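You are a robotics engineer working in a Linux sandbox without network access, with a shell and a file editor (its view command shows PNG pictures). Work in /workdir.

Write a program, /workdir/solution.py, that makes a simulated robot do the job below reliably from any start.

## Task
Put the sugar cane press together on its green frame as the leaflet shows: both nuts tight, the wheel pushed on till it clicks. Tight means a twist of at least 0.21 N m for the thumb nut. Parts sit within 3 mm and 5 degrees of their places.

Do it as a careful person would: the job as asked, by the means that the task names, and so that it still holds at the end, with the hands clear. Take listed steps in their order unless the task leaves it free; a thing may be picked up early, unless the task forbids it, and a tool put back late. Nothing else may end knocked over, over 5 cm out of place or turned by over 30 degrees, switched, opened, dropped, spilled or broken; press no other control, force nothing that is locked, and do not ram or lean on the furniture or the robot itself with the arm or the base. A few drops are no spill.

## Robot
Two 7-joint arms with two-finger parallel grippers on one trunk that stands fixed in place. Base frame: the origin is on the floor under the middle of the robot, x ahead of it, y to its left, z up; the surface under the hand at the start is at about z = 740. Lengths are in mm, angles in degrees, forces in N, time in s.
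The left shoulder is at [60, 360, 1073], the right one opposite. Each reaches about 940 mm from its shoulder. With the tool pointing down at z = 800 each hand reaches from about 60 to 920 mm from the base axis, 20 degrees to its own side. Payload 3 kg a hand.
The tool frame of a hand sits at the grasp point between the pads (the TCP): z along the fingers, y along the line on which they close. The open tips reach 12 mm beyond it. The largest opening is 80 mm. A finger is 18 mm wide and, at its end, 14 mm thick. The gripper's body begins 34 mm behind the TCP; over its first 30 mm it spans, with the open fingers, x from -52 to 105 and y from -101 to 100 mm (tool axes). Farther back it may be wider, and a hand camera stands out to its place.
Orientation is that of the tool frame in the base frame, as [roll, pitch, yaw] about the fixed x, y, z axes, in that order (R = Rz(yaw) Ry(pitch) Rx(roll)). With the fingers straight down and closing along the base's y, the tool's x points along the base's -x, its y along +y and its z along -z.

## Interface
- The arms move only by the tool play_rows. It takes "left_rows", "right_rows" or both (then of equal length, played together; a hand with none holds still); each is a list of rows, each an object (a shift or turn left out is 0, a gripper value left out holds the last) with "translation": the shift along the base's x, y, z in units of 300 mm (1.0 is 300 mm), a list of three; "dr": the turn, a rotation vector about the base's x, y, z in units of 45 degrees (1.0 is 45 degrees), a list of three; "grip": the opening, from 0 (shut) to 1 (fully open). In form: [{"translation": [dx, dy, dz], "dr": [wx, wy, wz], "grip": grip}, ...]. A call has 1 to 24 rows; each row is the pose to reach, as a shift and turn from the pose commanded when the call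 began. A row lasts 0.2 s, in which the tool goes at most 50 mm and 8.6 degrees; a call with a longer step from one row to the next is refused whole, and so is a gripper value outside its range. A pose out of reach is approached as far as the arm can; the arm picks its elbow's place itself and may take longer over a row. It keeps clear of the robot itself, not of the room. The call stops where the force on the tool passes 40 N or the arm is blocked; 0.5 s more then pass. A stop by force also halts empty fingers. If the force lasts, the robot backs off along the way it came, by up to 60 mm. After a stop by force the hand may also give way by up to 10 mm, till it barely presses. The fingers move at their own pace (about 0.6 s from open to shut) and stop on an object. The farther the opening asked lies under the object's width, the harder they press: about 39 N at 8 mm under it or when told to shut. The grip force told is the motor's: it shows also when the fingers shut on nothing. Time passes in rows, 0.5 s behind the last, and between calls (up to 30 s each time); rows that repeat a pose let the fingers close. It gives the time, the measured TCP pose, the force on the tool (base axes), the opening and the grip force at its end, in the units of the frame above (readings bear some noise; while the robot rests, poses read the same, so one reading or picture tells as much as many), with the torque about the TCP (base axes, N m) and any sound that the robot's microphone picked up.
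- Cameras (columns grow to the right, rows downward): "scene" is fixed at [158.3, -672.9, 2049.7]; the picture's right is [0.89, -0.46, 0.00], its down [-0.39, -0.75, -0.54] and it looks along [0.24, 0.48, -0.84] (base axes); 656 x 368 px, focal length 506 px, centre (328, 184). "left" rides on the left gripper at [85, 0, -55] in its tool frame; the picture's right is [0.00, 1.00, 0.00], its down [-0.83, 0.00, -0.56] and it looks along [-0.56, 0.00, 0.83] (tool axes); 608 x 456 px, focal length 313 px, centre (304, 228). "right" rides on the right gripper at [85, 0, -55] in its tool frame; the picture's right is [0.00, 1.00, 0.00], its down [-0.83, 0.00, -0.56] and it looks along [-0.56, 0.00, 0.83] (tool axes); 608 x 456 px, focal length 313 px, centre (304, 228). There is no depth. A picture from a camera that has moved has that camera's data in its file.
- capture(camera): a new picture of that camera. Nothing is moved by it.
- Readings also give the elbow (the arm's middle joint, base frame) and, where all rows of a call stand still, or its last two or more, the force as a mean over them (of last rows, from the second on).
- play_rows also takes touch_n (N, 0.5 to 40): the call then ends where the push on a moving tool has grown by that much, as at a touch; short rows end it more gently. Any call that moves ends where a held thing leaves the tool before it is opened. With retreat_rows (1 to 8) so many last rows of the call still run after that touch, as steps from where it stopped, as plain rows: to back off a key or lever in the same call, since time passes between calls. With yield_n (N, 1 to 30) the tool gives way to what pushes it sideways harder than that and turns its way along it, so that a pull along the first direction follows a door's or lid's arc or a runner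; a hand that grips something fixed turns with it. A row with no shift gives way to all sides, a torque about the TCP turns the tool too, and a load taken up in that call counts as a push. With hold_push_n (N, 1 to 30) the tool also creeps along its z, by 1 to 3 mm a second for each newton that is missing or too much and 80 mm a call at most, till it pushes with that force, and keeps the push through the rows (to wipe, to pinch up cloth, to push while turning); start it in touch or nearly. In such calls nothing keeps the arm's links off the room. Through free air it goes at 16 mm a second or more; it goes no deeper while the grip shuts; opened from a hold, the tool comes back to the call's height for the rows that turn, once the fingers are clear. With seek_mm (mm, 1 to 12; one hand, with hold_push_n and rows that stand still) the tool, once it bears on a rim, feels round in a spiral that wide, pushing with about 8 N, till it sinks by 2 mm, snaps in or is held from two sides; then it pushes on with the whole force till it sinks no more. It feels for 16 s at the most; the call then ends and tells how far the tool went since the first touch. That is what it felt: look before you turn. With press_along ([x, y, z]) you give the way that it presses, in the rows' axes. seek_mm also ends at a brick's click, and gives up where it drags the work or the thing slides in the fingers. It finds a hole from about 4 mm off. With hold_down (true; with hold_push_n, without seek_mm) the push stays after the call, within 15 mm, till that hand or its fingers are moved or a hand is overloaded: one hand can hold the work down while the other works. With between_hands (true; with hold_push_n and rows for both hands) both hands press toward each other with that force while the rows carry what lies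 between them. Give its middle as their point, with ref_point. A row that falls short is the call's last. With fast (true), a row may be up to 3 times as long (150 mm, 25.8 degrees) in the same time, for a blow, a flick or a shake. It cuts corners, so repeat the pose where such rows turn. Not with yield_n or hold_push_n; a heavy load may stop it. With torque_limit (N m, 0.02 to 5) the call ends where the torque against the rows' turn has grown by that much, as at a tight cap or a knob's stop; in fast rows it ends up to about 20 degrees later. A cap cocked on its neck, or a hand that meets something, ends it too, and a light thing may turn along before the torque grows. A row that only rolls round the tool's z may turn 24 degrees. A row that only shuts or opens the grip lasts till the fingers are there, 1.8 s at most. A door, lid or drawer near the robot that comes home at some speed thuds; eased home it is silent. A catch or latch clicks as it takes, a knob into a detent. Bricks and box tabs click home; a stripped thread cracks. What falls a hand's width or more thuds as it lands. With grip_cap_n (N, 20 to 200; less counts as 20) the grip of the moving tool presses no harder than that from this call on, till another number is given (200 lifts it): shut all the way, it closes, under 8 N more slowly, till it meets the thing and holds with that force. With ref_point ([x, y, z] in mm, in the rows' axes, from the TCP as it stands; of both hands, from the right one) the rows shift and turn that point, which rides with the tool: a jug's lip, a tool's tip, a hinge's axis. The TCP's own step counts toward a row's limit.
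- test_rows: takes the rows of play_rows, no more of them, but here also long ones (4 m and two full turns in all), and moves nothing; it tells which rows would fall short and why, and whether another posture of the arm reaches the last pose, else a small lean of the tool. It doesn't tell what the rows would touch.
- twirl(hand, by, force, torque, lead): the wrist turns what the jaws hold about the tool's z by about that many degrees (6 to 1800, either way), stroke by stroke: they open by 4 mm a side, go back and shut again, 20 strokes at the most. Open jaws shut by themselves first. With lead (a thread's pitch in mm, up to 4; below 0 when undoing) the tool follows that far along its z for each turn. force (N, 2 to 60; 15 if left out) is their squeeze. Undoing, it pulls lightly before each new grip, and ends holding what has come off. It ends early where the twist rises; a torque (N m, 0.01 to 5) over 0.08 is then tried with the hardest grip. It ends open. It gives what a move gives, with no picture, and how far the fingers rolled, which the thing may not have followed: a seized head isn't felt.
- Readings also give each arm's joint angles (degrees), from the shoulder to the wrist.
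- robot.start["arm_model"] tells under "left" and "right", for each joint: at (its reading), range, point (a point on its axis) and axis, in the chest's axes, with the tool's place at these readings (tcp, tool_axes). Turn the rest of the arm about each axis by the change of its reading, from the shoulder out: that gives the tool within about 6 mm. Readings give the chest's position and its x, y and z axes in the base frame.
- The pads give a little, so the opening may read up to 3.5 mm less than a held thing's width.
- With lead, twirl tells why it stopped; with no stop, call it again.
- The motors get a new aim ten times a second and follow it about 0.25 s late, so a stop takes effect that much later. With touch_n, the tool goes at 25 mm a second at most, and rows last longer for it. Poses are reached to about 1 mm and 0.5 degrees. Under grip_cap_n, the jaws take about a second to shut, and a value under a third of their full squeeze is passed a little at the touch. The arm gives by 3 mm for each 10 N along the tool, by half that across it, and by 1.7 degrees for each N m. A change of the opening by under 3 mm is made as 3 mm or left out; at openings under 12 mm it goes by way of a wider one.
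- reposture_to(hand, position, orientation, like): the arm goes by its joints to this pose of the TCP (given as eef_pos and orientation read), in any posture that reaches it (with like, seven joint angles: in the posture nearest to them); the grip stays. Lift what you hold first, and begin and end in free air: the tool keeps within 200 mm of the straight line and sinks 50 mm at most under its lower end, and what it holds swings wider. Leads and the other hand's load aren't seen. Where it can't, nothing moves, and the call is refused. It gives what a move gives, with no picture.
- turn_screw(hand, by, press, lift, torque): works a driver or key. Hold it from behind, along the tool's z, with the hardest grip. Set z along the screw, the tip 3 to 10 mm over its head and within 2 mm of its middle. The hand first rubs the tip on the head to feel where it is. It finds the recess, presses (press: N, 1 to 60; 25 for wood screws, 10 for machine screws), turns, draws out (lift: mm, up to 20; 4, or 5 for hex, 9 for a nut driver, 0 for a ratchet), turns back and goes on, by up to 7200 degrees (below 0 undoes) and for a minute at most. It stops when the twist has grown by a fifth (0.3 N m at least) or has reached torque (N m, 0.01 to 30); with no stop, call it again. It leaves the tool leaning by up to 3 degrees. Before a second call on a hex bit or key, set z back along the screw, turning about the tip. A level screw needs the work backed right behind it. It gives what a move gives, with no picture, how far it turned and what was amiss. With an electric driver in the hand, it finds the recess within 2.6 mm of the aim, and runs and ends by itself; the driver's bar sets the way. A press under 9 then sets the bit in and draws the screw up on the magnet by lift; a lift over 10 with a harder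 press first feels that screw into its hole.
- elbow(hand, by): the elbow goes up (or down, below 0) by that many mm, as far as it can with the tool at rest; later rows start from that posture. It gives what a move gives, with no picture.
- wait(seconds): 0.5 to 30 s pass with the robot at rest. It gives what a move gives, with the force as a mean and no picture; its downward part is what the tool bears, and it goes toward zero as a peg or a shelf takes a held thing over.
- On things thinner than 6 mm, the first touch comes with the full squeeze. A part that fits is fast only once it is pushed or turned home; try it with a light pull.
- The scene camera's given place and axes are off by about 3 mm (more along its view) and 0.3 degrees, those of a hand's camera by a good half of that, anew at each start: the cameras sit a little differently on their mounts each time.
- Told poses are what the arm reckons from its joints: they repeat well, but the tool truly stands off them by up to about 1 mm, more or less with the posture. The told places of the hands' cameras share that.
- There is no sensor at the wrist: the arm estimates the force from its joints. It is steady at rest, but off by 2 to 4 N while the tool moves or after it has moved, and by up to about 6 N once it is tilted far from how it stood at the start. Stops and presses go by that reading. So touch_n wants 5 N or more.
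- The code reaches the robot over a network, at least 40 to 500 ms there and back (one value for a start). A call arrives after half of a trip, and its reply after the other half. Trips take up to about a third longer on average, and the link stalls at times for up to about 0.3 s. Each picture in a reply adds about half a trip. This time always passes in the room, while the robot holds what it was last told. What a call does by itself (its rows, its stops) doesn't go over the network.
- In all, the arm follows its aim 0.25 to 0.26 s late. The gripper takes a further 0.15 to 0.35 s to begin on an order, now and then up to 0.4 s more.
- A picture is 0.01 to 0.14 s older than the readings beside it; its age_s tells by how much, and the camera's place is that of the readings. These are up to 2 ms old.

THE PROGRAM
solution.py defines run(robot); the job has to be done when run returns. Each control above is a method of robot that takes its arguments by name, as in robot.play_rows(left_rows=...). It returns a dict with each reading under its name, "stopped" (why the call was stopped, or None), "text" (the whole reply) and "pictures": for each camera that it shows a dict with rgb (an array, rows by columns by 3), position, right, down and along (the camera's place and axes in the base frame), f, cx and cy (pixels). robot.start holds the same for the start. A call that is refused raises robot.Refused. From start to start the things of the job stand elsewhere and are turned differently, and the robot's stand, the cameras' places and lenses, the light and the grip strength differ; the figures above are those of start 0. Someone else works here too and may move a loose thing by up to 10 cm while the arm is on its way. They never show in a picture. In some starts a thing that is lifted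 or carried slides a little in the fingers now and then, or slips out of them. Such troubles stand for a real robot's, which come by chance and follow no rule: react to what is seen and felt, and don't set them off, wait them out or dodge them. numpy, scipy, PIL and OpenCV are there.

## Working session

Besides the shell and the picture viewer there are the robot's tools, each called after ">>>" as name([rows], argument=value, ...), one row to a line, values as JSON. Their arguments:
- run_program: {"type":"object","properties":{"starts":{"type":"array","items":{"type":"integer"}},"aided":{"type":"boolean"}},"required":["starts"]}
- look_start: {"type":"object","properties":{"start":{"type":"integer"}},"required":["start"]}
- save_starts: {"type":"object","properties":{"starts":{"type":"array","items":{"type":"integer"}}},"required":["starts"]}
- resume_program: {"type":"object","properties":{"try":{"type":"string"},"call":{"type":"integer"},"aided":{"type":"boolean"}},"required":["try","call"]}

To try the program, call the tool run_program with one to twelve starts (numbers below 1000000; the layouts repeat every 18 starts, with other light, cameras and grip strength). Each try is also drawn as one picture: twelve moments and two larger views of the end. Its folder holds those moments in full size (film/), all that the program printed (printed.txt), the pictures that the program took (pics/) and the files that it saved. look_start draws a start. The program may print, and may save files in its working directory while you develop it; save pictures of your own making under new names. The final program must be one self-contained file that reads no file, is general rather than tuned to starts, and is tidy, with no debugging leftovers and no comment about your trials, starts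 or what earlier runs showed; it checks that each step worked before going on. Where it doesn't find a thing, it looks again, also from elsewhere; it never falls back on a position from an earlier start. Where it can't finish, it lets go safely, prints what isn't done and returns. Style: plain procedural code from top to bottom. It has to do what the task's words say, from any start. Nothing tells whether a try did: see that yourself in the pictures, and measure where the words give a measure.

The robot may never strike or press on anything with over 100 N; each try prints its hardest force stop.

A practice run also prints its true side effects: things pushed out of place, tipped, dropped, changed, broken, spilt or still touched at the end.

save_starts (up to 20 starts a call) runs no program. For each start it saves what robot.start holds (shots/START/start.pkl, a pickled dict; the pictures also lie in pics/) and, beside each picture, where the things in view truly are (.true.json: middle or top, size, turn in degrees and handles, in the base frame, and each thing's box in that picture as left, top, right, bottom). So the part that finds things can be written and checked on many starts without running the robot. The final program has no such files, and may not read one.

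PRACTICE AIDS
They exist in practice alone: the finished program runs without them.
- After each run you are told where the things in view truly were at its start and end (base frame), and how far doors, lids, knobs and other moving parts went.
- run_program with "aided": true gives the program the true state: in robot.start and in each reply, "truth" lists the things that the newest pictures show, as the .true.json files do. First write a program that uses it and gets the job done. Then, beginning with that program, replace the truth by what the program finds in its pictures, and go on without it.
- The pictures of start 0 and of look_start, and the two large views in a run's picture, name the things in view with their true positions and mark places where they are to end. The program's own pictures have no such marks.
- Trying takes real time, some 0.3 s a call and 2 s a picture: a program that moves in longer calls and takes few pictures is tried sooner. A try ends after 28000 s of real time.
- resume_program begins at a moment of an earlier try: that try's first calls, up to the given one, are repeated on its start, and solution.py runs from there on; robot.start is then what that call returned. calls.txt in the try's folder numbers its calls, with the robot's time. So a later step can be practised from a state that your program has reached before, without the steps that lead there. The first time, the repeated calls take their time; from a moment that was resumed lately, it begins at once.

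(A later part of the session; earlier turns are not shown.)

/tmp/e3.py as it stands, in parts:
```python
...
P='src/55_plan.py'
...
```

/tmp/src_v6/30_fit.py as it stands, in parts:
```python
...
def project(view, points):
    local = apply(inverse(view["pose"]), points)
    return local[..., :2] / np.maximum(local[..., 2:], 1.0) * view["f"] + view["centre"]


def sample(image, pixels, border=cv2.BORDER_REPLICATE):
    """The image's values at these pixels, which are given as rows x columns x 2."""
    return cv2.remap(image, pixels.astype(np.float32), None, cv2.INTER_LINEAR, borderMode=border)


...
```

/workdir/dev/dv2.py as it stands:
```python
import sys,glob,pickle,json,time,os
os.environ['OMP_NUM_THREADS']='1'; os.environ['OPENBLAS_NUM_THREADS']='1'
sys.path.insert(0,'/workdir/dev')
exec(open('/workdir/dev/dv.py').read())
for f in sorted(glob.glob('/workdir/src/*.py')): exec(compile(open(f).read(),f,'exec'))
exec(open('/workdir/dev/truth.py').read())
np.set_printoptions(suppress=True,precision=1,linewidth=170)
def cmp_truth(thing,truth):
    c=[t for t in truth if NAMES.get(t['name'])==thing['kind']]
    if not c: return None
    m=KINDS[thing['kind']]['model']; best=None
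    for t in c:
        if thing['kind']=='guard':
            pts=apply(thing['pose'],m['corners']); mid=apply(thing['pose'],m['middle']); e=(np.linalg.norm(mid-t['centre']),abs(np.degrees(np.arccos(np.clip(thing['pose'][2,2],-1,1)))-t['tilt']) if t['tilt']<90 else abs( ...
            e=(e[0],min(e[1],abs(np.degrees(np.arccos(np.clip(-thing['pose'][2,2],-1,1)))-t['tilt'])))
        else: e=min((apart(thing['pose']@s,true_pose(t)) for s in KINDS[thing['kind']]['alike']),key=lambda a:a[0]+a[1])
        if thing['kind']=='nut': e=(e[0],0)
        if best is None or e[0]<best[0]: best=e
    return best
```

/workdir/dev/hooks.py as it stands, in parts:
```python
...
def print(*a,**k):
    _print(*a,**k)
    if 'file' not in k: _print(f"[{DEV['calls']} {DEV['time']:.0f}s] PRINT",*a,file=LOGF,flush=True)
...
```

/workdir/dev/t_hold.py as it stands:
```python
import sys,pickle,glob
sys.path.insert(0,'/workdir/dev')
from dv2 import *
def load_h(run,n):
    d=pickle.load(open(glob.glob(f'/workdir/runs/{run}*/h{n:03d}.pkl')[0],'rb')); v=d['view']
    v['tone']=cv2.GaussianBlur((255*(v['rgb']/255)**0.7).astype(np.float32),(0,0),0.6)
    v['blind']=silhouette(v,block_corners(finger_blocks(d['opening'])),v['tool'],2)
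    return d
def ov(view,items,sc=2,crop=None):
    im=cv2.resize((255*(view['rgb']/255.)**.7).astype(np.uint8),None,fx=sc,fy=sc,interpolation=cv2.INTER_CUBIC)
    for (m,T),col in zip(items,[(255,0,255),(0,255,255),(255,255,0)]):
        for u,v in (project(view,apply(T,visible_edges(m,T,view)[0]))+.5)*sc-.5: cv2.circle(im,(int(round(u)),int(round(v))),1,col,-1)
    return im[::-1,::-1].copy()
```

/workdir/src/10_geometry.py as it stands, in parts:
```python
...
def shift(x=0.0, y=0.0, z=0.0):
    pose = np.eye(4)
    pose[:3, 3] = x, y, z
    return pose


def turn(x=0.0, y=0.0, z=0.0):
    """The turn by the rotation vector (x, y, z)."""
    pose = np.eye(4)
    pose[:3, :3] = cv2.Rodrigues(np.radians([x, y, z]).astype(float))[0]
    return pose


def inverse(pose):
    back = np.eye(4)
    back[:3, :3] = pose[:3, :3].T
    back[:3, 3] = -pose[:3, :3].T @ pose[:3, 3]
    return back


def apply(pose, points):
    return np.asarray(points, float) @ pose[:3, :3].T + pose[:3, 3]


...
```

View /tmp/a.png

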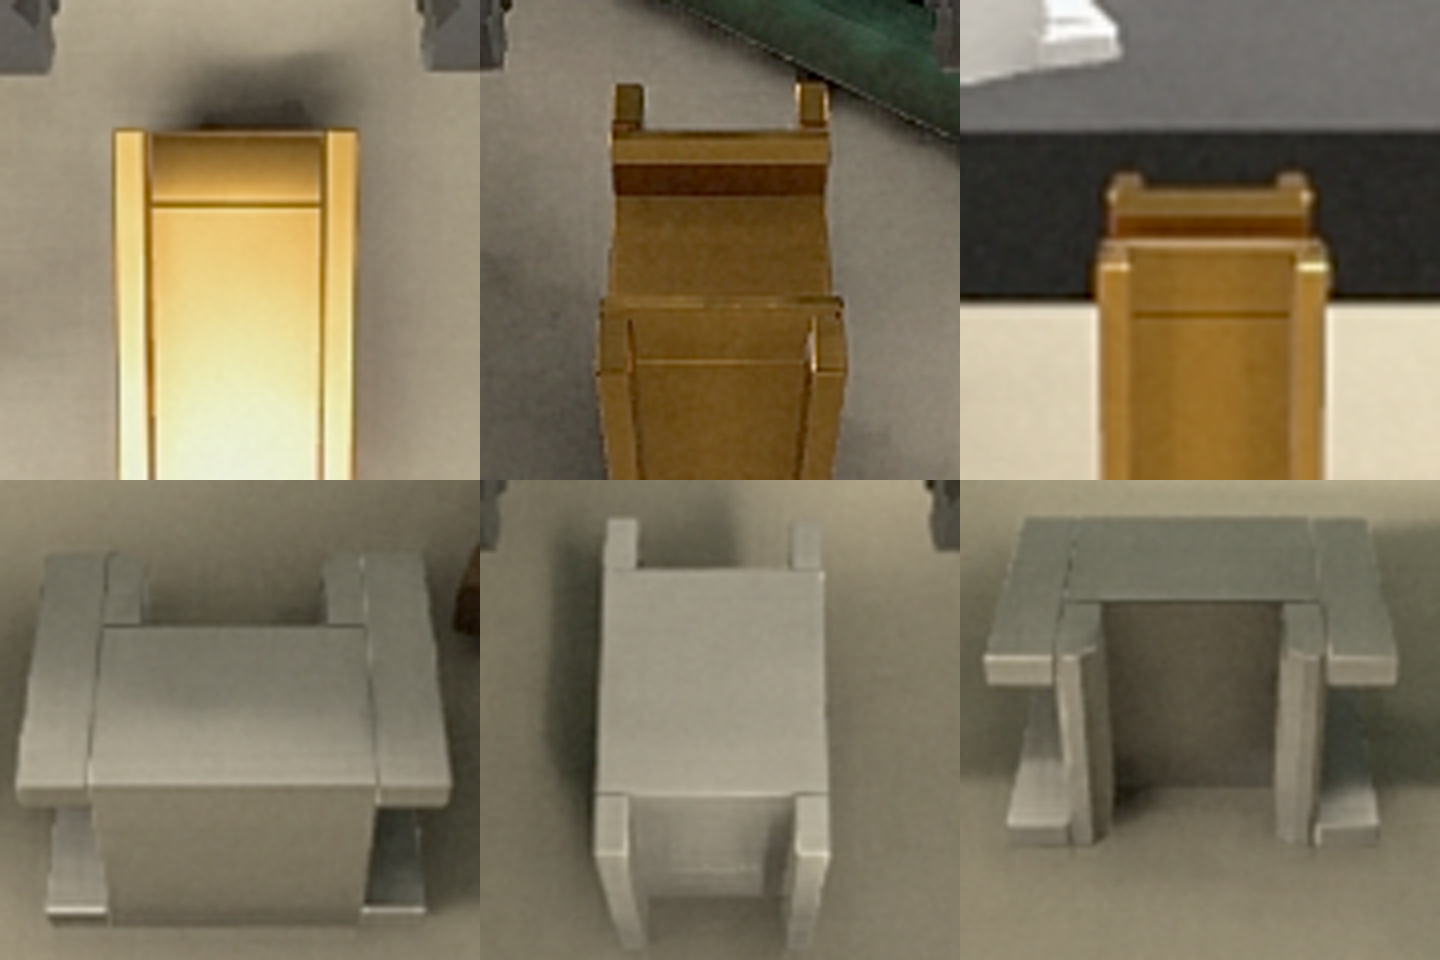

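```bash
cd /workdir && cat > /tmp/t9.py <<'E'
exec(open('/workdir/dev/t_hold.py').read())
from scipy.signal import find_peaks
def rows(run,n):
    d=load_h(run,n); v=d['view']; P=d['pose']; L=inverse(v['tool'])@P
    if L[0,0]<0: P=P@turn(z=180); L=inverse(v['tool'])@P
    if L[2,2]>0: P=P@shift(z=24)@turn(x=180)@shift(z=-24); L=inverse(v['tool'])@P
    eye=apply(inverse(P),v['pose'][:3,3]); print(run,n,d['kind'],'hold',L[:3,3],L[:3,2].round(3),'eye',eye)
    for name,ys in (('mid',(-4,-2,0,2,4)),('flange',(-9.3,-8.8,8.8,9.3))):
        ang=np.radians(np.arange(15,65,.04))
        prof=0
        for y in ys:
            dirs=np.c_[-np.cos(ang),0*ang,-np.sin(ang)]
            top=48 if 'bronze' in d['kind'] else 29
            t=np.maximum((eye[2]-top)/np.sin(ang),(eye[0]-18)/np.cos(ang)); pts=eye*(1,0,1)+dirs*t[:,None]+(0,y,0)
            prof=prof+sample(v['tone'],project(v,apply(P,pts))[None])[0]/len(ys)
        g=np.linalg.norm(prof[6:]-prof[:-6],axis=1); pk,_=find_peaks(g,height=7,distance=5,prominence=3)
        for k in pk:
            a=ang[k+3]; print('  ',name,f'{np.degrees(a):.2f} s{g[k]:.0f}',{x:round(float(eye[2]-(eye[0]-x)*np.tan(a)),1) for x in (-18,-12,-10.5,-8.5,8.5,10.5,12,18) if -3<eye[2]-(eye[0]-x)*np.tan(a)<top+4})
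rows('026_start84',129); rows('026_start84',187)
E
python /tmp/t9.py
```

```text
026_start84 129 bronze bearing hold [ 5.2 -0.2 44.5] [-0.  0. -1.] eye [81.9 -0.9 98.7]
   mid 19.88 s21 {}
   mid 20.24 s16 {}
   mid 20.60 s13 {}
   mid 21.00 s19 {}
   mid 21.32 s11 {}
   mid 22.24 s7 {}
   mid 22.76 s7 {}
   mid 23.04 s14 {}
   mid 24.32 s13 {}
   mid 24.56 s8 {}
   mid 24.76 s25 {}
   mid 25.00 s28 {}
   mid 25.40 s39 {-18: 51.2}
   mid 25.68 s18 {-18: 50.6}
   mid 25.92 s11 {-18: 50.1}
   mid 29.28 s61 {-18: 42.6, -12: 46.0, -10.5: 46.8, -8.5: 48.0}
   mid 29.60 s26 {-18: 41.9, -12: 45.3, -10.5: 46.2, -8.5: 47.3}
   mid 30.96 s57 {-18: 38.7, -12: 42.3, -10.5: 43.2, -8.5: 44.4}
   mid 32.92 s7 {-18: 34.0, -12: 37.9, -10.5: 38.8, -8.5: 40.1, 8.5: 51.1}
   mid 35.92 s47 {-18: 26.3, -12: 30.6, -10.5: 31.7, -8.5: 33.2, 8.5: 45.5, 10.5: 46.9, 12: 48.0}
   mid 36.56 s25 {-18: 24.6, -12: 29.0, -10.5: 30.1, -8.5: 31.6, 8.5: 44.2, 10.5: 45.7, 12: 46.8, 18: 51.3}
   mid 40.00 s12 {-18: 14.8, -12: 19.9, -10.5: 21.1, -8.5: 22.8, 8.5: 37.1, 10.5: 38.7, 12: 40.0, 18: 45.0}
   mid 54.68 s37 {10.5: -2.1, 12: 0.0, 18: 8.5}
   flange 21.48 s9 {}
   flange 22.00 s75 {}
   flange 22.36 s26 {}
   flange 23.28 s17 {}
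   flange 23.56 s9 {}
   flange 24.08 s12 {}
   flange 24.44 s34 {}
   flange 25.40 s44 {-18: 51.2}
   flange 25.68 s43 {-18: 50.6}
   flange 26.36 s41 {-18: 49.2}
   flange 26.64 s43 {-18: 48.5, -12: 51.6}
   flange 27.24 s18 {-18: 47.2, -12: 50.3, -10.5: 51.1}
   flange 27.60 s109 {-18: 46.4, -12: 49.6, -10.5: 50.4, -8.5: 51.4}
   flange 28.80 s12 {-18: 43.7, -12: 47.0, -10.5: 47.9, -8.5: 49.0}
   flange 29.08 s13 {-18: 43.1, -12: 46.4, -10.5: 47.3, -8.5: 48.4}
   flange 29.60 s17 {-18: 41.9, -12: 45.3, -10.5: 46.2, -8.5: 47.3}
   flange 30.92 s47 {-18: 38.8, -12: 42.4, -10.5: 43.3, -8.5: 44.5}
   flange 31.84 s7 {-18: 36.6, -12: 40.3, -10.5: 41.3, -8.5: 42.5}
   flange 32.60 s7 {-18: 34.8, -12: 38.6, -10.5: 39.6, -8.5: 40.8, 8.5: 51.7}
   flange 32.92 s16 {-18: 34.0, -12: 37.9, -10.5: 38.8, -8.5: 40.1, 8.5: 51.1}
   flange 35.44 s7 {-18: 27.6, -12: 31.8, -10.5: 32.9, -8.5: 34.3, 8.5: 46.4, 10.5: 47.8, 12: 48.9}
   flange 35.92 s41 {-18: 26.3, -12: 30.6, -10.5: 31.7, -8.5: 33.2, 8.5: 45.5, 10.5: 46.9, 12: 48.0}
   flange 36.64 s31 {-18: 24.4, -12: 28.8, -10.5: 29.9, -8.5: 31.4, 8.5: 44.1, 10.5: 45.6, 12: 46.7, 18: 51.1}
   flange 36.96 s23 {-18: 23.5, -12: 28.0, -10.5: 29.1, -8.5: 30.6, 8.5: 43.4, 10.5: 44.9, 12: 46.1, 18: 50.6}
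   flange 39.08 s24 {-18: 17.5, -12: 22.4, -10.5: 23.6, -8.5: 25.2, 8.5: 39.1, 10.5: 40.7, 12: 41.9, 18: 46.8}
   flange 39.40 s17 {-18: 16.6, -12: 21.5, -10.5: 22.8, -8.5: 24.4, 8.5: 38.4, 10.5: 40.0, 12: 41.2, 18: 46.2}
   flange 39.64 s18 {-18: 15.9, -12: 20.9, -10.5: 22.1, -8.5: 23.8, 8.5: 37.9, 10.5: 39.5, 12: 40.8, 18: 45.7}
   flange 57.32 s51 {18: -0.9}
026_start84 187 bronze bearing hold [ 5.  0. 45.] [-0. -0. -1.] eye [81.9 -0.6 99.4]
   mid 20.00 s33 {}
   mid 20.28 s38 {}
   mid 21.36 s180 {}
   mid 21.88 s136 {}
   mid 28.68 s107 {-18: 44.8, -12: 48.0, -10.5: 48.9, -8.5: 50.0}
   mid 30.36 s39 {-18: 40.9, -12: 44.4, -10.5: 45.3, -8.5: 46.5}
   mid 35.08 s36 {-18: 29.3, -12: 33.5, -10.5: 34.5, -8.5: 35.9, 8.5: 47.9, 10.5: 49.3, 12: 50.3}
   mid 35.56 s129 {-18: 28.0, -12: 32.3, -10.5: 33.4, -8.5: 34.8, 8.5: 46.9, 10.5: 48.4, 12: 49.4}
   mid 35.80 s106 {-18: 27.4, -12: 31.7, -10.5: 32.8, -8.5: 34.2, 8.5: 46.5, 10.5: 47.9, 12: 49.0}
   mid 37.36 s14 {-18: 23.2, -12: 27.7, -10.5: 28.9, -8.5: 30.4, 8.5: 43.4, 10.5: 44.9, 12: 46.1, 18: 50.6}
   mid 37.72 s12 {-18: 22.2, -12: 26.8, -10.5: 28.0, -8.5: 29.5, 8.5: 42.6, 10.5: 44.2, 12: 45.4, 18: 50.0}
   mid 39.20 s24 {-18: 17.9, -12: 22.8, -10.5: 24.1, -8.5: 25.7, 8.5: 39.6, 10.5: 41.2, 12: 42.4, 18: 47.3}
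   mid 39.44 s34 {-18: 17.2, -12: 22.2, -10.5: 23.4, -8.5: 25.1, 8.5: 39.0, 10.5: 40.7, 12: 41.9, 18: 46.9}
   mid 52.80 s45 {8.5: 2.7, 10.5: 5.4, 12: 7.3, 18: 15.3}
   mid 53.08 s37 {8.5: 1.7, 10.5: 4.4, 12: 6.4, 18: 14.4}
   mid 54.48 s73 {10.5: -0.6, 12: 1.5, 18: 9.9}
   flange 20.00 s27 {}
   flange 20.28 s25 {}
   flange 21.36 s96 {}
   flange 21.88 s69 {}
   flange 23.80 s20 {}
   flange 24.84 s18 {}
   flange 27.04 s117 {-18: 48.4, -12: 51.5}
   flange 28.32 s50 {-18: 45.6, -12: 48.8, -10.5: 49.6, -8.5: 50.7}
   flange 28.60 s54 {-18: 44.9, -12: 48.2, -10.5: 49.0, -8.5: 50.1}
   flange 28.96 s34 {-18: 44.1, -12: 47.5, -10.5: 48.3, -8.5: 49.4}
   flange 30.36 s35 {-18: 40.9, -12: 44.4, -10.5: 45.3, -8.5: 46.5}
   flange 31.72 s7 {-18: 37.7, -12: 41.4, -10.5: 42.3, -8.5: 43.5}
   flange 35.08 s46 {-18: 29.3, -12: 33.5, -10.5: 34.5, -8.5: 35.9, 8.5: 47.9, 10.5: 49.3, 12: 50.3}
   flange 35.56 s120 {-18: 28.0, -12: 32.3, -10.5: 33.4, -8.5: 34.8, 8.5: 46.9, 10.5: 48.4, 12: 49.4}
   flange 35.80 s108 {-18: 27.4, -12: 31.7, -10.5: 32.8, -8.5: 34.2, 8.5: 46.5, 10.5: 47.9, 12: 49.0}
   flange 38.28 s65 {-18: 20.6, -12: 25.3, -10.5: 26.5, -8.5: 28.1, 8.5: 41.5, 10.5: 43.1, 12: 44.3, 18: 49.0}
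   flange 57.08 s53 {18: 0.7}
```

```bash
cd /workdir && wc -l src/*.py
```

```text
   143 src/10_geometry.py
    87 src/20_models.py
    54 src/25_kinds.py
   106 src/30_fit.py
   258 src/35_search.py
    49 src/40_arm.py
    91 src/42_hand.py
    91 src/45_grips.py
   212 src/50_room.py
   257 src/55_plan.py
   120 src/60_moves.py
   140 src/65_look.py
   240 src/70_handle.py
   122 src/90_run.py
  1970 total
```

```bash
cd /workdir && cat src/20_models.py && cat src/70_handle.py
```

```text
# ---------------------------------------------------------------- the press and its parts
# The frame's axes: the origin is on the table under the middle of the rollers, x points away from the guard's side,
# y toward the gears, z up. Each part's axes are the frame's when it is in place, but for the wheel's (z along its hub).

BOTH = (1, -1)


def frame_shape():
    pieces = [box((-121.5, 55.7), (-87.5, 87.5), (0, 10)), box((-115.4, -113), (-50.5, 50.5), (10, 16.5)),
              box((41, 43.4), (-50.5, 50.5), (10, 16.5))]
    for s in BOTH:
        side, bush = (s * 56.3, s * 69.7), (s * 52.5, s * 73.5)
        pieces += [box((-115.4, 43.4), (s * 50.5, s * 52.9), (10, 16.5)), box((-39.7, 39.7), side, (10, 69.5)),
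                   box((-12.6, 12.6), bush, (69.5, 76)), box((-46.3, -39.7), (s * 66, s * 69.7), (54.5, 114)),
                   np.vstack([box((-50.6, -46.3), side, (54.5, 114)), box((-50.6, -49.4), side, (119,))]),
                   lathe([(4, 164), (4, 186.5), (2.8, 188)], at=(-s * 26, s * 63, 0), sides=16)]
        pieces += [lathe([(6.2, 10), (6.2, 15)], at=(x, s * 76, 0), sides=6) for x in (-110, -60)]
        for t in BOTH:
            pieces += [np.vstack([box((t * 12.6, t * 39.7), side, (69.5, 161)), box((t * 15.6, t * 39.7), side, (164,))]),
                       box((t * 8.5, t * 12.6), bush, (76, 85))]
    return shape(pieces, 3)


def pan_shape():
    walls = [box((s * 72, s * 74), (-44, 44), (1, 29.8)) for s in BOTH] + [box((-70, 70), (s * 46, s * 47.8), (1, 29.8)) for s in BOTH]
    rim = hull_edges(np.vstack([rounded(74.2, 48.1, 7.5, 30), rounded(74.2, 48.1, 7.5, 0)]), 3)
    foot = hull_edges(np.vstack([rounded(74.9 - d, 48.8 - d, 8 - d, z) for d, z in ((4, 0), (2, 0.5), (0.5, 2), (0, 4), (0, 30))]), 3)
    return shape([], 3, [rim[rim[:, 2] > 29], foot[foot[:, 2] < 5]], walls + [box((-71, 71), (-45, 45), (0, 2))])


def strainer_shape():
    legs = [box((-57, 57), (s * 37.5, s * 39.5), (0, 10.5)) for s in BOTH]
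    tab = box((-3.9, 3.9), (-15.7, 15.7), (12.8, 36))
    return shape([box((-69, 69), (-43, 43), (10.5, 12.8)), tab], 3, [hull_edges(tab, 2)], legs)


def roller_shape(end, tip=()):
    profiles = [[(24.3, -35), (24.3, 35)], [(8, -52), (12, -48.5), (12, 48.5), (8, 52)], [(8, -end), (8, 98)],
                [(26, 98), (26, 111.5)], *tip]
    return shape([lathe(profile, 1) for profile in profiles], 3)


def bearing_shape(height, notch, floor):
    pieces = [box((-12, 12), (-10.5, 10.5), (notch, floor))]
    for s in BOTH:
        pieces += [box((s * 8.5, s * 12), (-10.5, 10.5), (0, height))]
        pieces += [box((s * 12, s * 18), (t * 7.6, t * 10.5), (0, height)) for t in BOTH]
    return shape(pieces, 2)


def guard_shape():
    rims = [hole(16, 2.5, axis=0, count=30), rings([(16, -20), (16, -24.5), (19, -24.5), (19, -20)], 0, count=30)]
    model = shape([box((-2.5, 2.5), (-65, 65), (-50, 50))], 3, rims, [lathe([(18.8, -2.5), (18.8, -24.5)], 0)])
    return dict(model, skin=np.vstack([model["skin"][np.hypot(*model["skin"][:, 1:].T) > 16], rims[0][:, :3]]))


def plate_shape():
    holes = [hole(5, 8, at=(-s * 26, s * 63, 0)) for s in BOTH]
    return shape([box((-38, 38), (-78, 78), (0, 8)), box((-7, 7), (-28, 28), (8, 28))], 3, holes)


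def nut_shape():
    return shape([lathe([(14.6, 5), (14.6, 16)], sides=30), lathe([(8.8, 0), (8.8, 5)])], 2, [hole(4.2, 16), hole(4.2, 0, -1)])


def wheel_shape():
    pieces = [lathe([(15.1, 0), (15.1, 30), (11.1, 34)]), lathe([(7, 11), (11, 35), (11, 52), (8, 64)], at=(70, 0, 0))]
    pieces += [apply(turn(z=60 * k), lathe([(3.8, 13), (3.8, 66)], 0, (0, 0, 5.8), 12)) for k in range(6)]
    rim = [apply(turn(z=20 * k), lathe([(5, -13), (5, 13)], 1, (69.5, 0, 5.8), 8)) for k in range(18)]
    round_it = np.radians(np.arange(0, 391, 30))
    return shape(pieces, 4, [rings(np.c_[70 + 5.7 * np.cos(round_it), 5.8 + 5.7 * np.sin(round_it)], count=72)], rim)


def rest_shape():
    horns = [box((x + t * 10.3, x + t * 26), (s * 58, s * 68), (6, 38)) for x in (39, -39) for s in BOTH for t in BOTH]
    return shape([box((-66, 66), (-75, 75), (0, 6)), *horns], 4)


def stand_shape():
    return shape([box((-30, 30), (-75, 75), (0, 10))] + [box((s * 3.1, s * 8.4), (-70, 70), (10, 27)) for s in BOTH], 4)


def leaflet_shape():
    sheet = np.vstack([box((-97, -94), (-210, 210), (4,)), box((51, 54), (-210, 210), (265,))])
    return shape([sheet], 7, bare=[np.vstack([box((-90, 96), (-200, 200), (0,)), box((20,), (-200, 200), (190,))])])


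# ---------------------------------------------------------------- picking parts up and fitting them

NUT_PITCH, NUT_TRAVEL = 1.25, 8.0
NUT_TORQUES = (0.4, 0.4, 0.4, 0.33, 0.27, 0.27)


def see_load(cell, arm, view):
    """Measures how the part sits in the fingers: nearly as it did, slid or turned between the pads, or all askew.
    Tells whether the picture shows it there."""
    thing, tool = arm["load"], view["tool"]
    model, held, others = KINDS[thing["kind"]]["model"], tool @ arm["hold"], neighbours(cell, thing)
    near = [np.eye(4), shift(x=2), shift(x=-2), shift(z=3), turn(y=4), turn(y=-4)]
    slid = [shift(x, 0, z) @ turn(y=a) for x, z, a in box((-5, 0, 5), (-4, 2, 8), range(-28, 29, 7))] + [turn(z=a) for a in range(-18, 19, 6)]
    askew = [shift(z=z) @ turn(*angles) for z in (0, 6) for angles in box((-12, 0, 12), range(-48, 49, 8), (-12, 0, 12))]
    pose, share = held, fit(model, held, [view], np.zeros(6), (2,), others)[1]
    expected = 0.85 * len(visible_edges(model, held, view, others)[0])
    for guesses, freedom, gain, least in ((near, (0.7, 0.2, 0.7, 0.3, 1, 0.3), 0.08, 0), (slid, (2, 0.3, 2, 1, 6, 3), 0.12, 2.5),
                                          (askew, (5, 3, 5, 10, 15, 10), 0.2, 2.5)):
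        if guesses is not askew or share < 0.35:
            other, other_share = fit_best(model, held, guesses, [view], np.array(freedom), (10, 7, 4, 3, 2), others, tool, expected)
            if other_share > share + gain and max(apart(other, pose)) > least:
                pose, share = other, other_share
    LOGFIT(cell, "hold", thing, pose, share, view, arm)  #dbg
    arm["in_sight"] = share > 0.27
    if arm["in_sight"]:
        arm["hold"], thing["pose"] = inverse(tool) @ pose, pose
    return arm["in_sight"]


def check_load(cell, arm):
    """Looks at the part in the fingers, and gives the view. If it can't be made out there, that is a setback."""
    view = look(cell, arm)
    if not see_load(cell, arm, view):
        raise Setback(f"the {arm['load']['kind']} does not sit in the fingers as it should")
    return view


def see_frame(cell, views, spot, load=None):
    """How the frame appears shifted in these views, near this spot: that takes out the errors of the arm and its camera."""
    frame = cell["frame"]
    pose, share = fit(KINDS["frame"]["model"], frame["pose"], views, np.array([2, 2, 1.5, 0.25, 0.25, 0.3]), (8, 5, 3, 2, 1.5),
                      models_of(thing for thing in cell["things"] if thing is not frame and thing is not load), shift(*spot))
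    LOGFRAME(cell, pose, share, views[-1], spot)  #dbg
    return pose @ inverse(frame["pose"]) if share > 0.15 else np.eye(4)


def close_on(cell, arm, thing, grip):
    set_jaws(cell, arm, 0)
    if not max(1, grip["width"] - 4.5) < arm["opening"] < grip["width"] + 4:
        set_jaws(cell, arm, grip["openings"][0][0])
        slide(cell, arm, arm["now"] @ shift(z=-50))
        raise Setback(f"the fingers missed the {thing['kind']}")
    arm.update(load=thing, grip=grip, hold=inverse(grip["pose"]), in_sight=True)


def let_go(cell, arm, opening, back):
    arm["load"] = None
    set_jaws(cell, arm, opening)
    slide(cell, arm, arm["now"] @ shift(z=-back))


def pick_up(cell, station):
    arm, thing = station["arm"], station["thing"]
    planned, views = thing["pose"], []
    on_part = inverse(planned) @ station["tool"]
    make_way_for(cell, arm)
    set_jaws(cell, arm, station["opening"])
    travel(cell, arm, station["backed"])
    for back in (32, 0):
        views.append(look(cell, arm))
        if not (find_again(cell, thing, views[-1:]) and find_again(cell, thing, views)):
            lose(cell, thing, "is not where it was")
        if max(apart(planned, thing["pose"])) > 12:
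            raise Setback(f"the {thing['kind']} has shifted")
        creep(cell, arm, thing["pose"] @ on_part @ shift(z=-back))
    close_on(cell, arm, thing, station["grip"])
    thing["came_from"], begin = thing["pose"], arm["now"]
    if slide(cell, arm, shift(*LIFT[0]) @ begin, 8):
        slide(cell, arm, begin, 10, touch_n=7)
        let_go(cell, arm, station["opening"], station["back"])
        raise Setback(f"the {thing['kind']} is caught on something")
    check_load(cell, arm)


def hand_over(cell, plan):
    giver, taker, meeting = plan["pick"]["arm"], plan["put"]["arm"], plan["meeting"]
    thing, grip = giver["load"], plan["put"]["grip"]
    set_jaws(cell, taker, grip["openings"][0][0])
    travel(cell, giver, meeting["give"])
    check_load(cell, giver)
    travel(cell, taker, meeting["backed"])
    check_load(cell, giver)
    goal = thing["pose"] @ plan["pick"]["grip"]["pose"] @ meeting["between"]
    look(cell, taker)
    for back in (45, 0):
        creep(cell, taker, goal @ shift(z=-back))
    close_on(cell, taker, thing, grip)
    let_go(cell, giver, plan["pick"]["opening"], 70)
    check_load(cell, taker)
    make_way_for(cell, taker)


def put_aside(cell, station):
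    """Lowers the held part to its place till it touches, lets go of it and looks how it lies."""
    arm, place = station["arm"], station["rest"] @ station["same"]
    thing = arm["load"]
    travel(cell, arm, station["lifted"])
    see_load(cell, arm, look(cell, arm))
    home = station["place"] @ station["same"] @ inverse(arm["hold"])
    if not slide(cell, arm, shift(z=10) @ home, 3, touch_n=7):
        slide(cell, arm, shift(z=-2) @ home, 1.2, touch_n=5)
    let_go(cell, arm, station["opening"], station["back"])
    thing.update(pose=place, fallen=thing["fallen"] and bool(place[2, :3] @ KINDS[thing["kind"]]["rests"][0][2, :3] < 0.9), lies_badly=False)
    if not find_again(cell, thing, [look(cell, arm)]):
        cell["fallen"].add(thing["kind"])
        lose(cell, thing, "is not where it was put")


def line_up(cell, arm, place, offset, views):
    """Brings the held part to this offset from its place, by new views, which are added to those that it has been lined up by.
    Gives the tool pose that will have it in its place."""
    for _ in range(4):
        views.append(dict(check_load(cell, arm), held=models_of([arm["load"]])))
        home = see_frame(cell, [views[0], *views[1:][-2:]], place[:3, 3] + offset * (0, 0.5, 0.5), arm["load"]) @ place @ inverse(arm["hold"])
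        off, askew = apart(shift(*offset) @ home, arm["now"])
        if off < 0.35 and askew < 0.6:
            break
        creep(cell, arm, shift(*offset) @ home)
        if off < 1 and askew < 1.2:
            break
    return home


def feel_in(cell, arm, home, out):
    """Slides the held part in, giving way sideways if it catches. Gives how far it stays short of its place."""
    for options in (dict(touch_n=7), dict(touch_n=14, yield_n=4)):
        slide(cell, arm, shift(*-0.7 * out) @ home, 3, **options)
        off = (arm["now"] - home)[:3, 3]
        LOG("short", off @ out, off)  #dbg
        if off @ out < 4:
            break
        home = shift(*off - (off @ out) * out) @ home
    return off @ out


def tilt_in(cell, arm, seat, same):
    """Starts the guard into its channel by one lower corner: tilted, over against that side's stop, and upright again."""
    for y, z, tilt in ((5, 64, 6), (5, 53.3, 6), (-4, 53.3, 6), (-3, 42, 0)):
        pose = seat @ shift(-1, y, z - 50) @ turn(x=tilt) @ shift(z=50) @ same
        slide(cell, arm, pose @ inverse(arm["hold"]), 3, touch_n=10)


def lay_flat(cell, arm, seat):
    """Loosens the grip on the tilted strainer, and leads its tab to the middle with the nearer fingertip."""
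    arm["load"] = None
    set_jaws(cell, arm, 18)
    x, _, z = min(apply(inverse(seat) @ arm["now"], box((0,), (-9, 9), (12,))), key=lambda tip: tip[0])
    slide(cell, arm, shift(*seat[:3, :3] @ (-3.9 - x, 0, 25 - z)) @ arm["now"], 2, touch_n=7)


def tighten(cell, arm, nut):
    """Lets the nut settle on its stud, where it has this pose, and turns it down. Tells whether it has got tight."""
    arm["load"], turned = None, 0.0
    set_jaws(cell, arm, arm["opening"] + 7)
    top = nut @ arm["grip"]["pose"] @ shift(z=-2.5)
    slide(cell, arm, top, 3, touch_n=7)
    for torque in NUT_TORQUES:
        reply = command(cell, arm, "twirl", hand=arm["hand"], by=1800, force=35, torque=torque, lead=NUT_PITCH)
        if "torque" in (reply["stopped"] or ""):
            return True
        turned += abs(reply["fingers rolled"])
        due = top @ shift(z=min(NUT_PITCH * turned / 360, NUT_TRAVEL))
        slide(cell, arm, shift(*(due - arm["now"])[:3, 3]) @ arm["now"], 3, touch_n=7)
    return False


def click_on(cell, arm, out, clicks):
    """Pushes the wheel straight on, harder each time, till there is one more click. Tells whether there was."""
    for push in (18, 30, 30):
        if cell["clicks"] == clicks:
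            command(cell, arm, "play_rows", **{arm["hand"] + "_rows": [{}] * 15}, hold_push_n=push, press_along=list(-out))
    for _ in range(3):
        if cell["clicks"] == clicks and slide(cell, arm, shift(*-4 * out) @ arm["now"], 0.3):
            break
    return cell["clicks"] > clicks


def fit_in(cell, station, seat):
    """Brings the held part into its seat, makes it fast if it has to be, lets go of it and checks that it sits there."""
    arm, place, seat = station["arm"], station["place"] @ station["same"], cell["frame"]["pose"] @ seat
    thing, name, out = arm["load"], arm["load"]["kind"], seat[:3, 2]
    stops, views = [seat[:3, :3] @ stop for stop in KINDS[name]["stops"]], []
    travel(cell, arm, station["lifted"])
    home = line_up(cell, arm, place, stops[0], views)
    for stop in stops[1:]:
        creep(cell, arm, shift(*stop) @ home)
    home = line_up(cell, arm, place, stops[-1], views)
    seen_seat, clicks, fast = home @ arm["hold"] @ inverse(place) @ seat, cell["clicks"], True
    if name == "guard":
        tilt_in(cell, arm, seen_seat, station["same"])
    if feel_in(cell, arm, home, out) > (9 if name == "nut" else 4):
        for stop in stops[::-1]:
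            slide(cell, arm, shift(*stop) @ home, 8)
        raise Setback(f"the {name} did not go in")
    if name == "strainer":
        lay_flat(cell, arm, seen_seat)
    if name == "nut":
        fast = tighten(cell, arm, home @ arm["hold"])
    if name == "wheel":
        fast = click_on(cell, arm, out, clicks)
    LOG("fast", fast)  #dbg
    EXTRA(cell, arm)  #dbg
    let_go(cell, arm, station["opening"], 50)
    thing["pose"] = place if name == "wheel" else seat @ station["same"]
    check_seat(cell, arm, thing, out)
    if not fast:
        cell["doubts"].append(f"the {name} is in its place but did not prove to be fast")


def check_seat(cell, arm, thing, out):
    """Looks whether the part has the pose that it should have by now; if it seems not to, from above as well."""
    model, wanted, views = KINDS[thing["kind"]]["model"], thing["pose"], [look(cell, arm)]
    guesses = [shift(*height * out) for height in (0, 4, 9, 16)]
    for more in ((), (20, 0), (40, -40 * arm["side"])):
        views += look_down(cell, arm, *wanted[:2, 3], 380, *more) if more else []
        seen = [dict(view, pose=inverse(see_frame(cell, [view], wanted[:3, 3])) @ view["pose"]) for view in views]
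        pose, share = fit_best(model, wanted, guesses, seen, np.ones(6), (6, 4, 3, 2, 1.5), neighbours(cell, thing))
        LOGFIT(cell, "seat", thing, pose, share, seen[-1])  #dbg
        if share > 0.3 and close(pose, wanted):
            thing["seated"] = True
            return
    cell["fallen"].add(thing["kind"])
    lose(cell, thing, "is not in its place")


def close(pose, wanted):
    off, askew = apart(pose, wanted)
    return off < 3 and askew < 5
```

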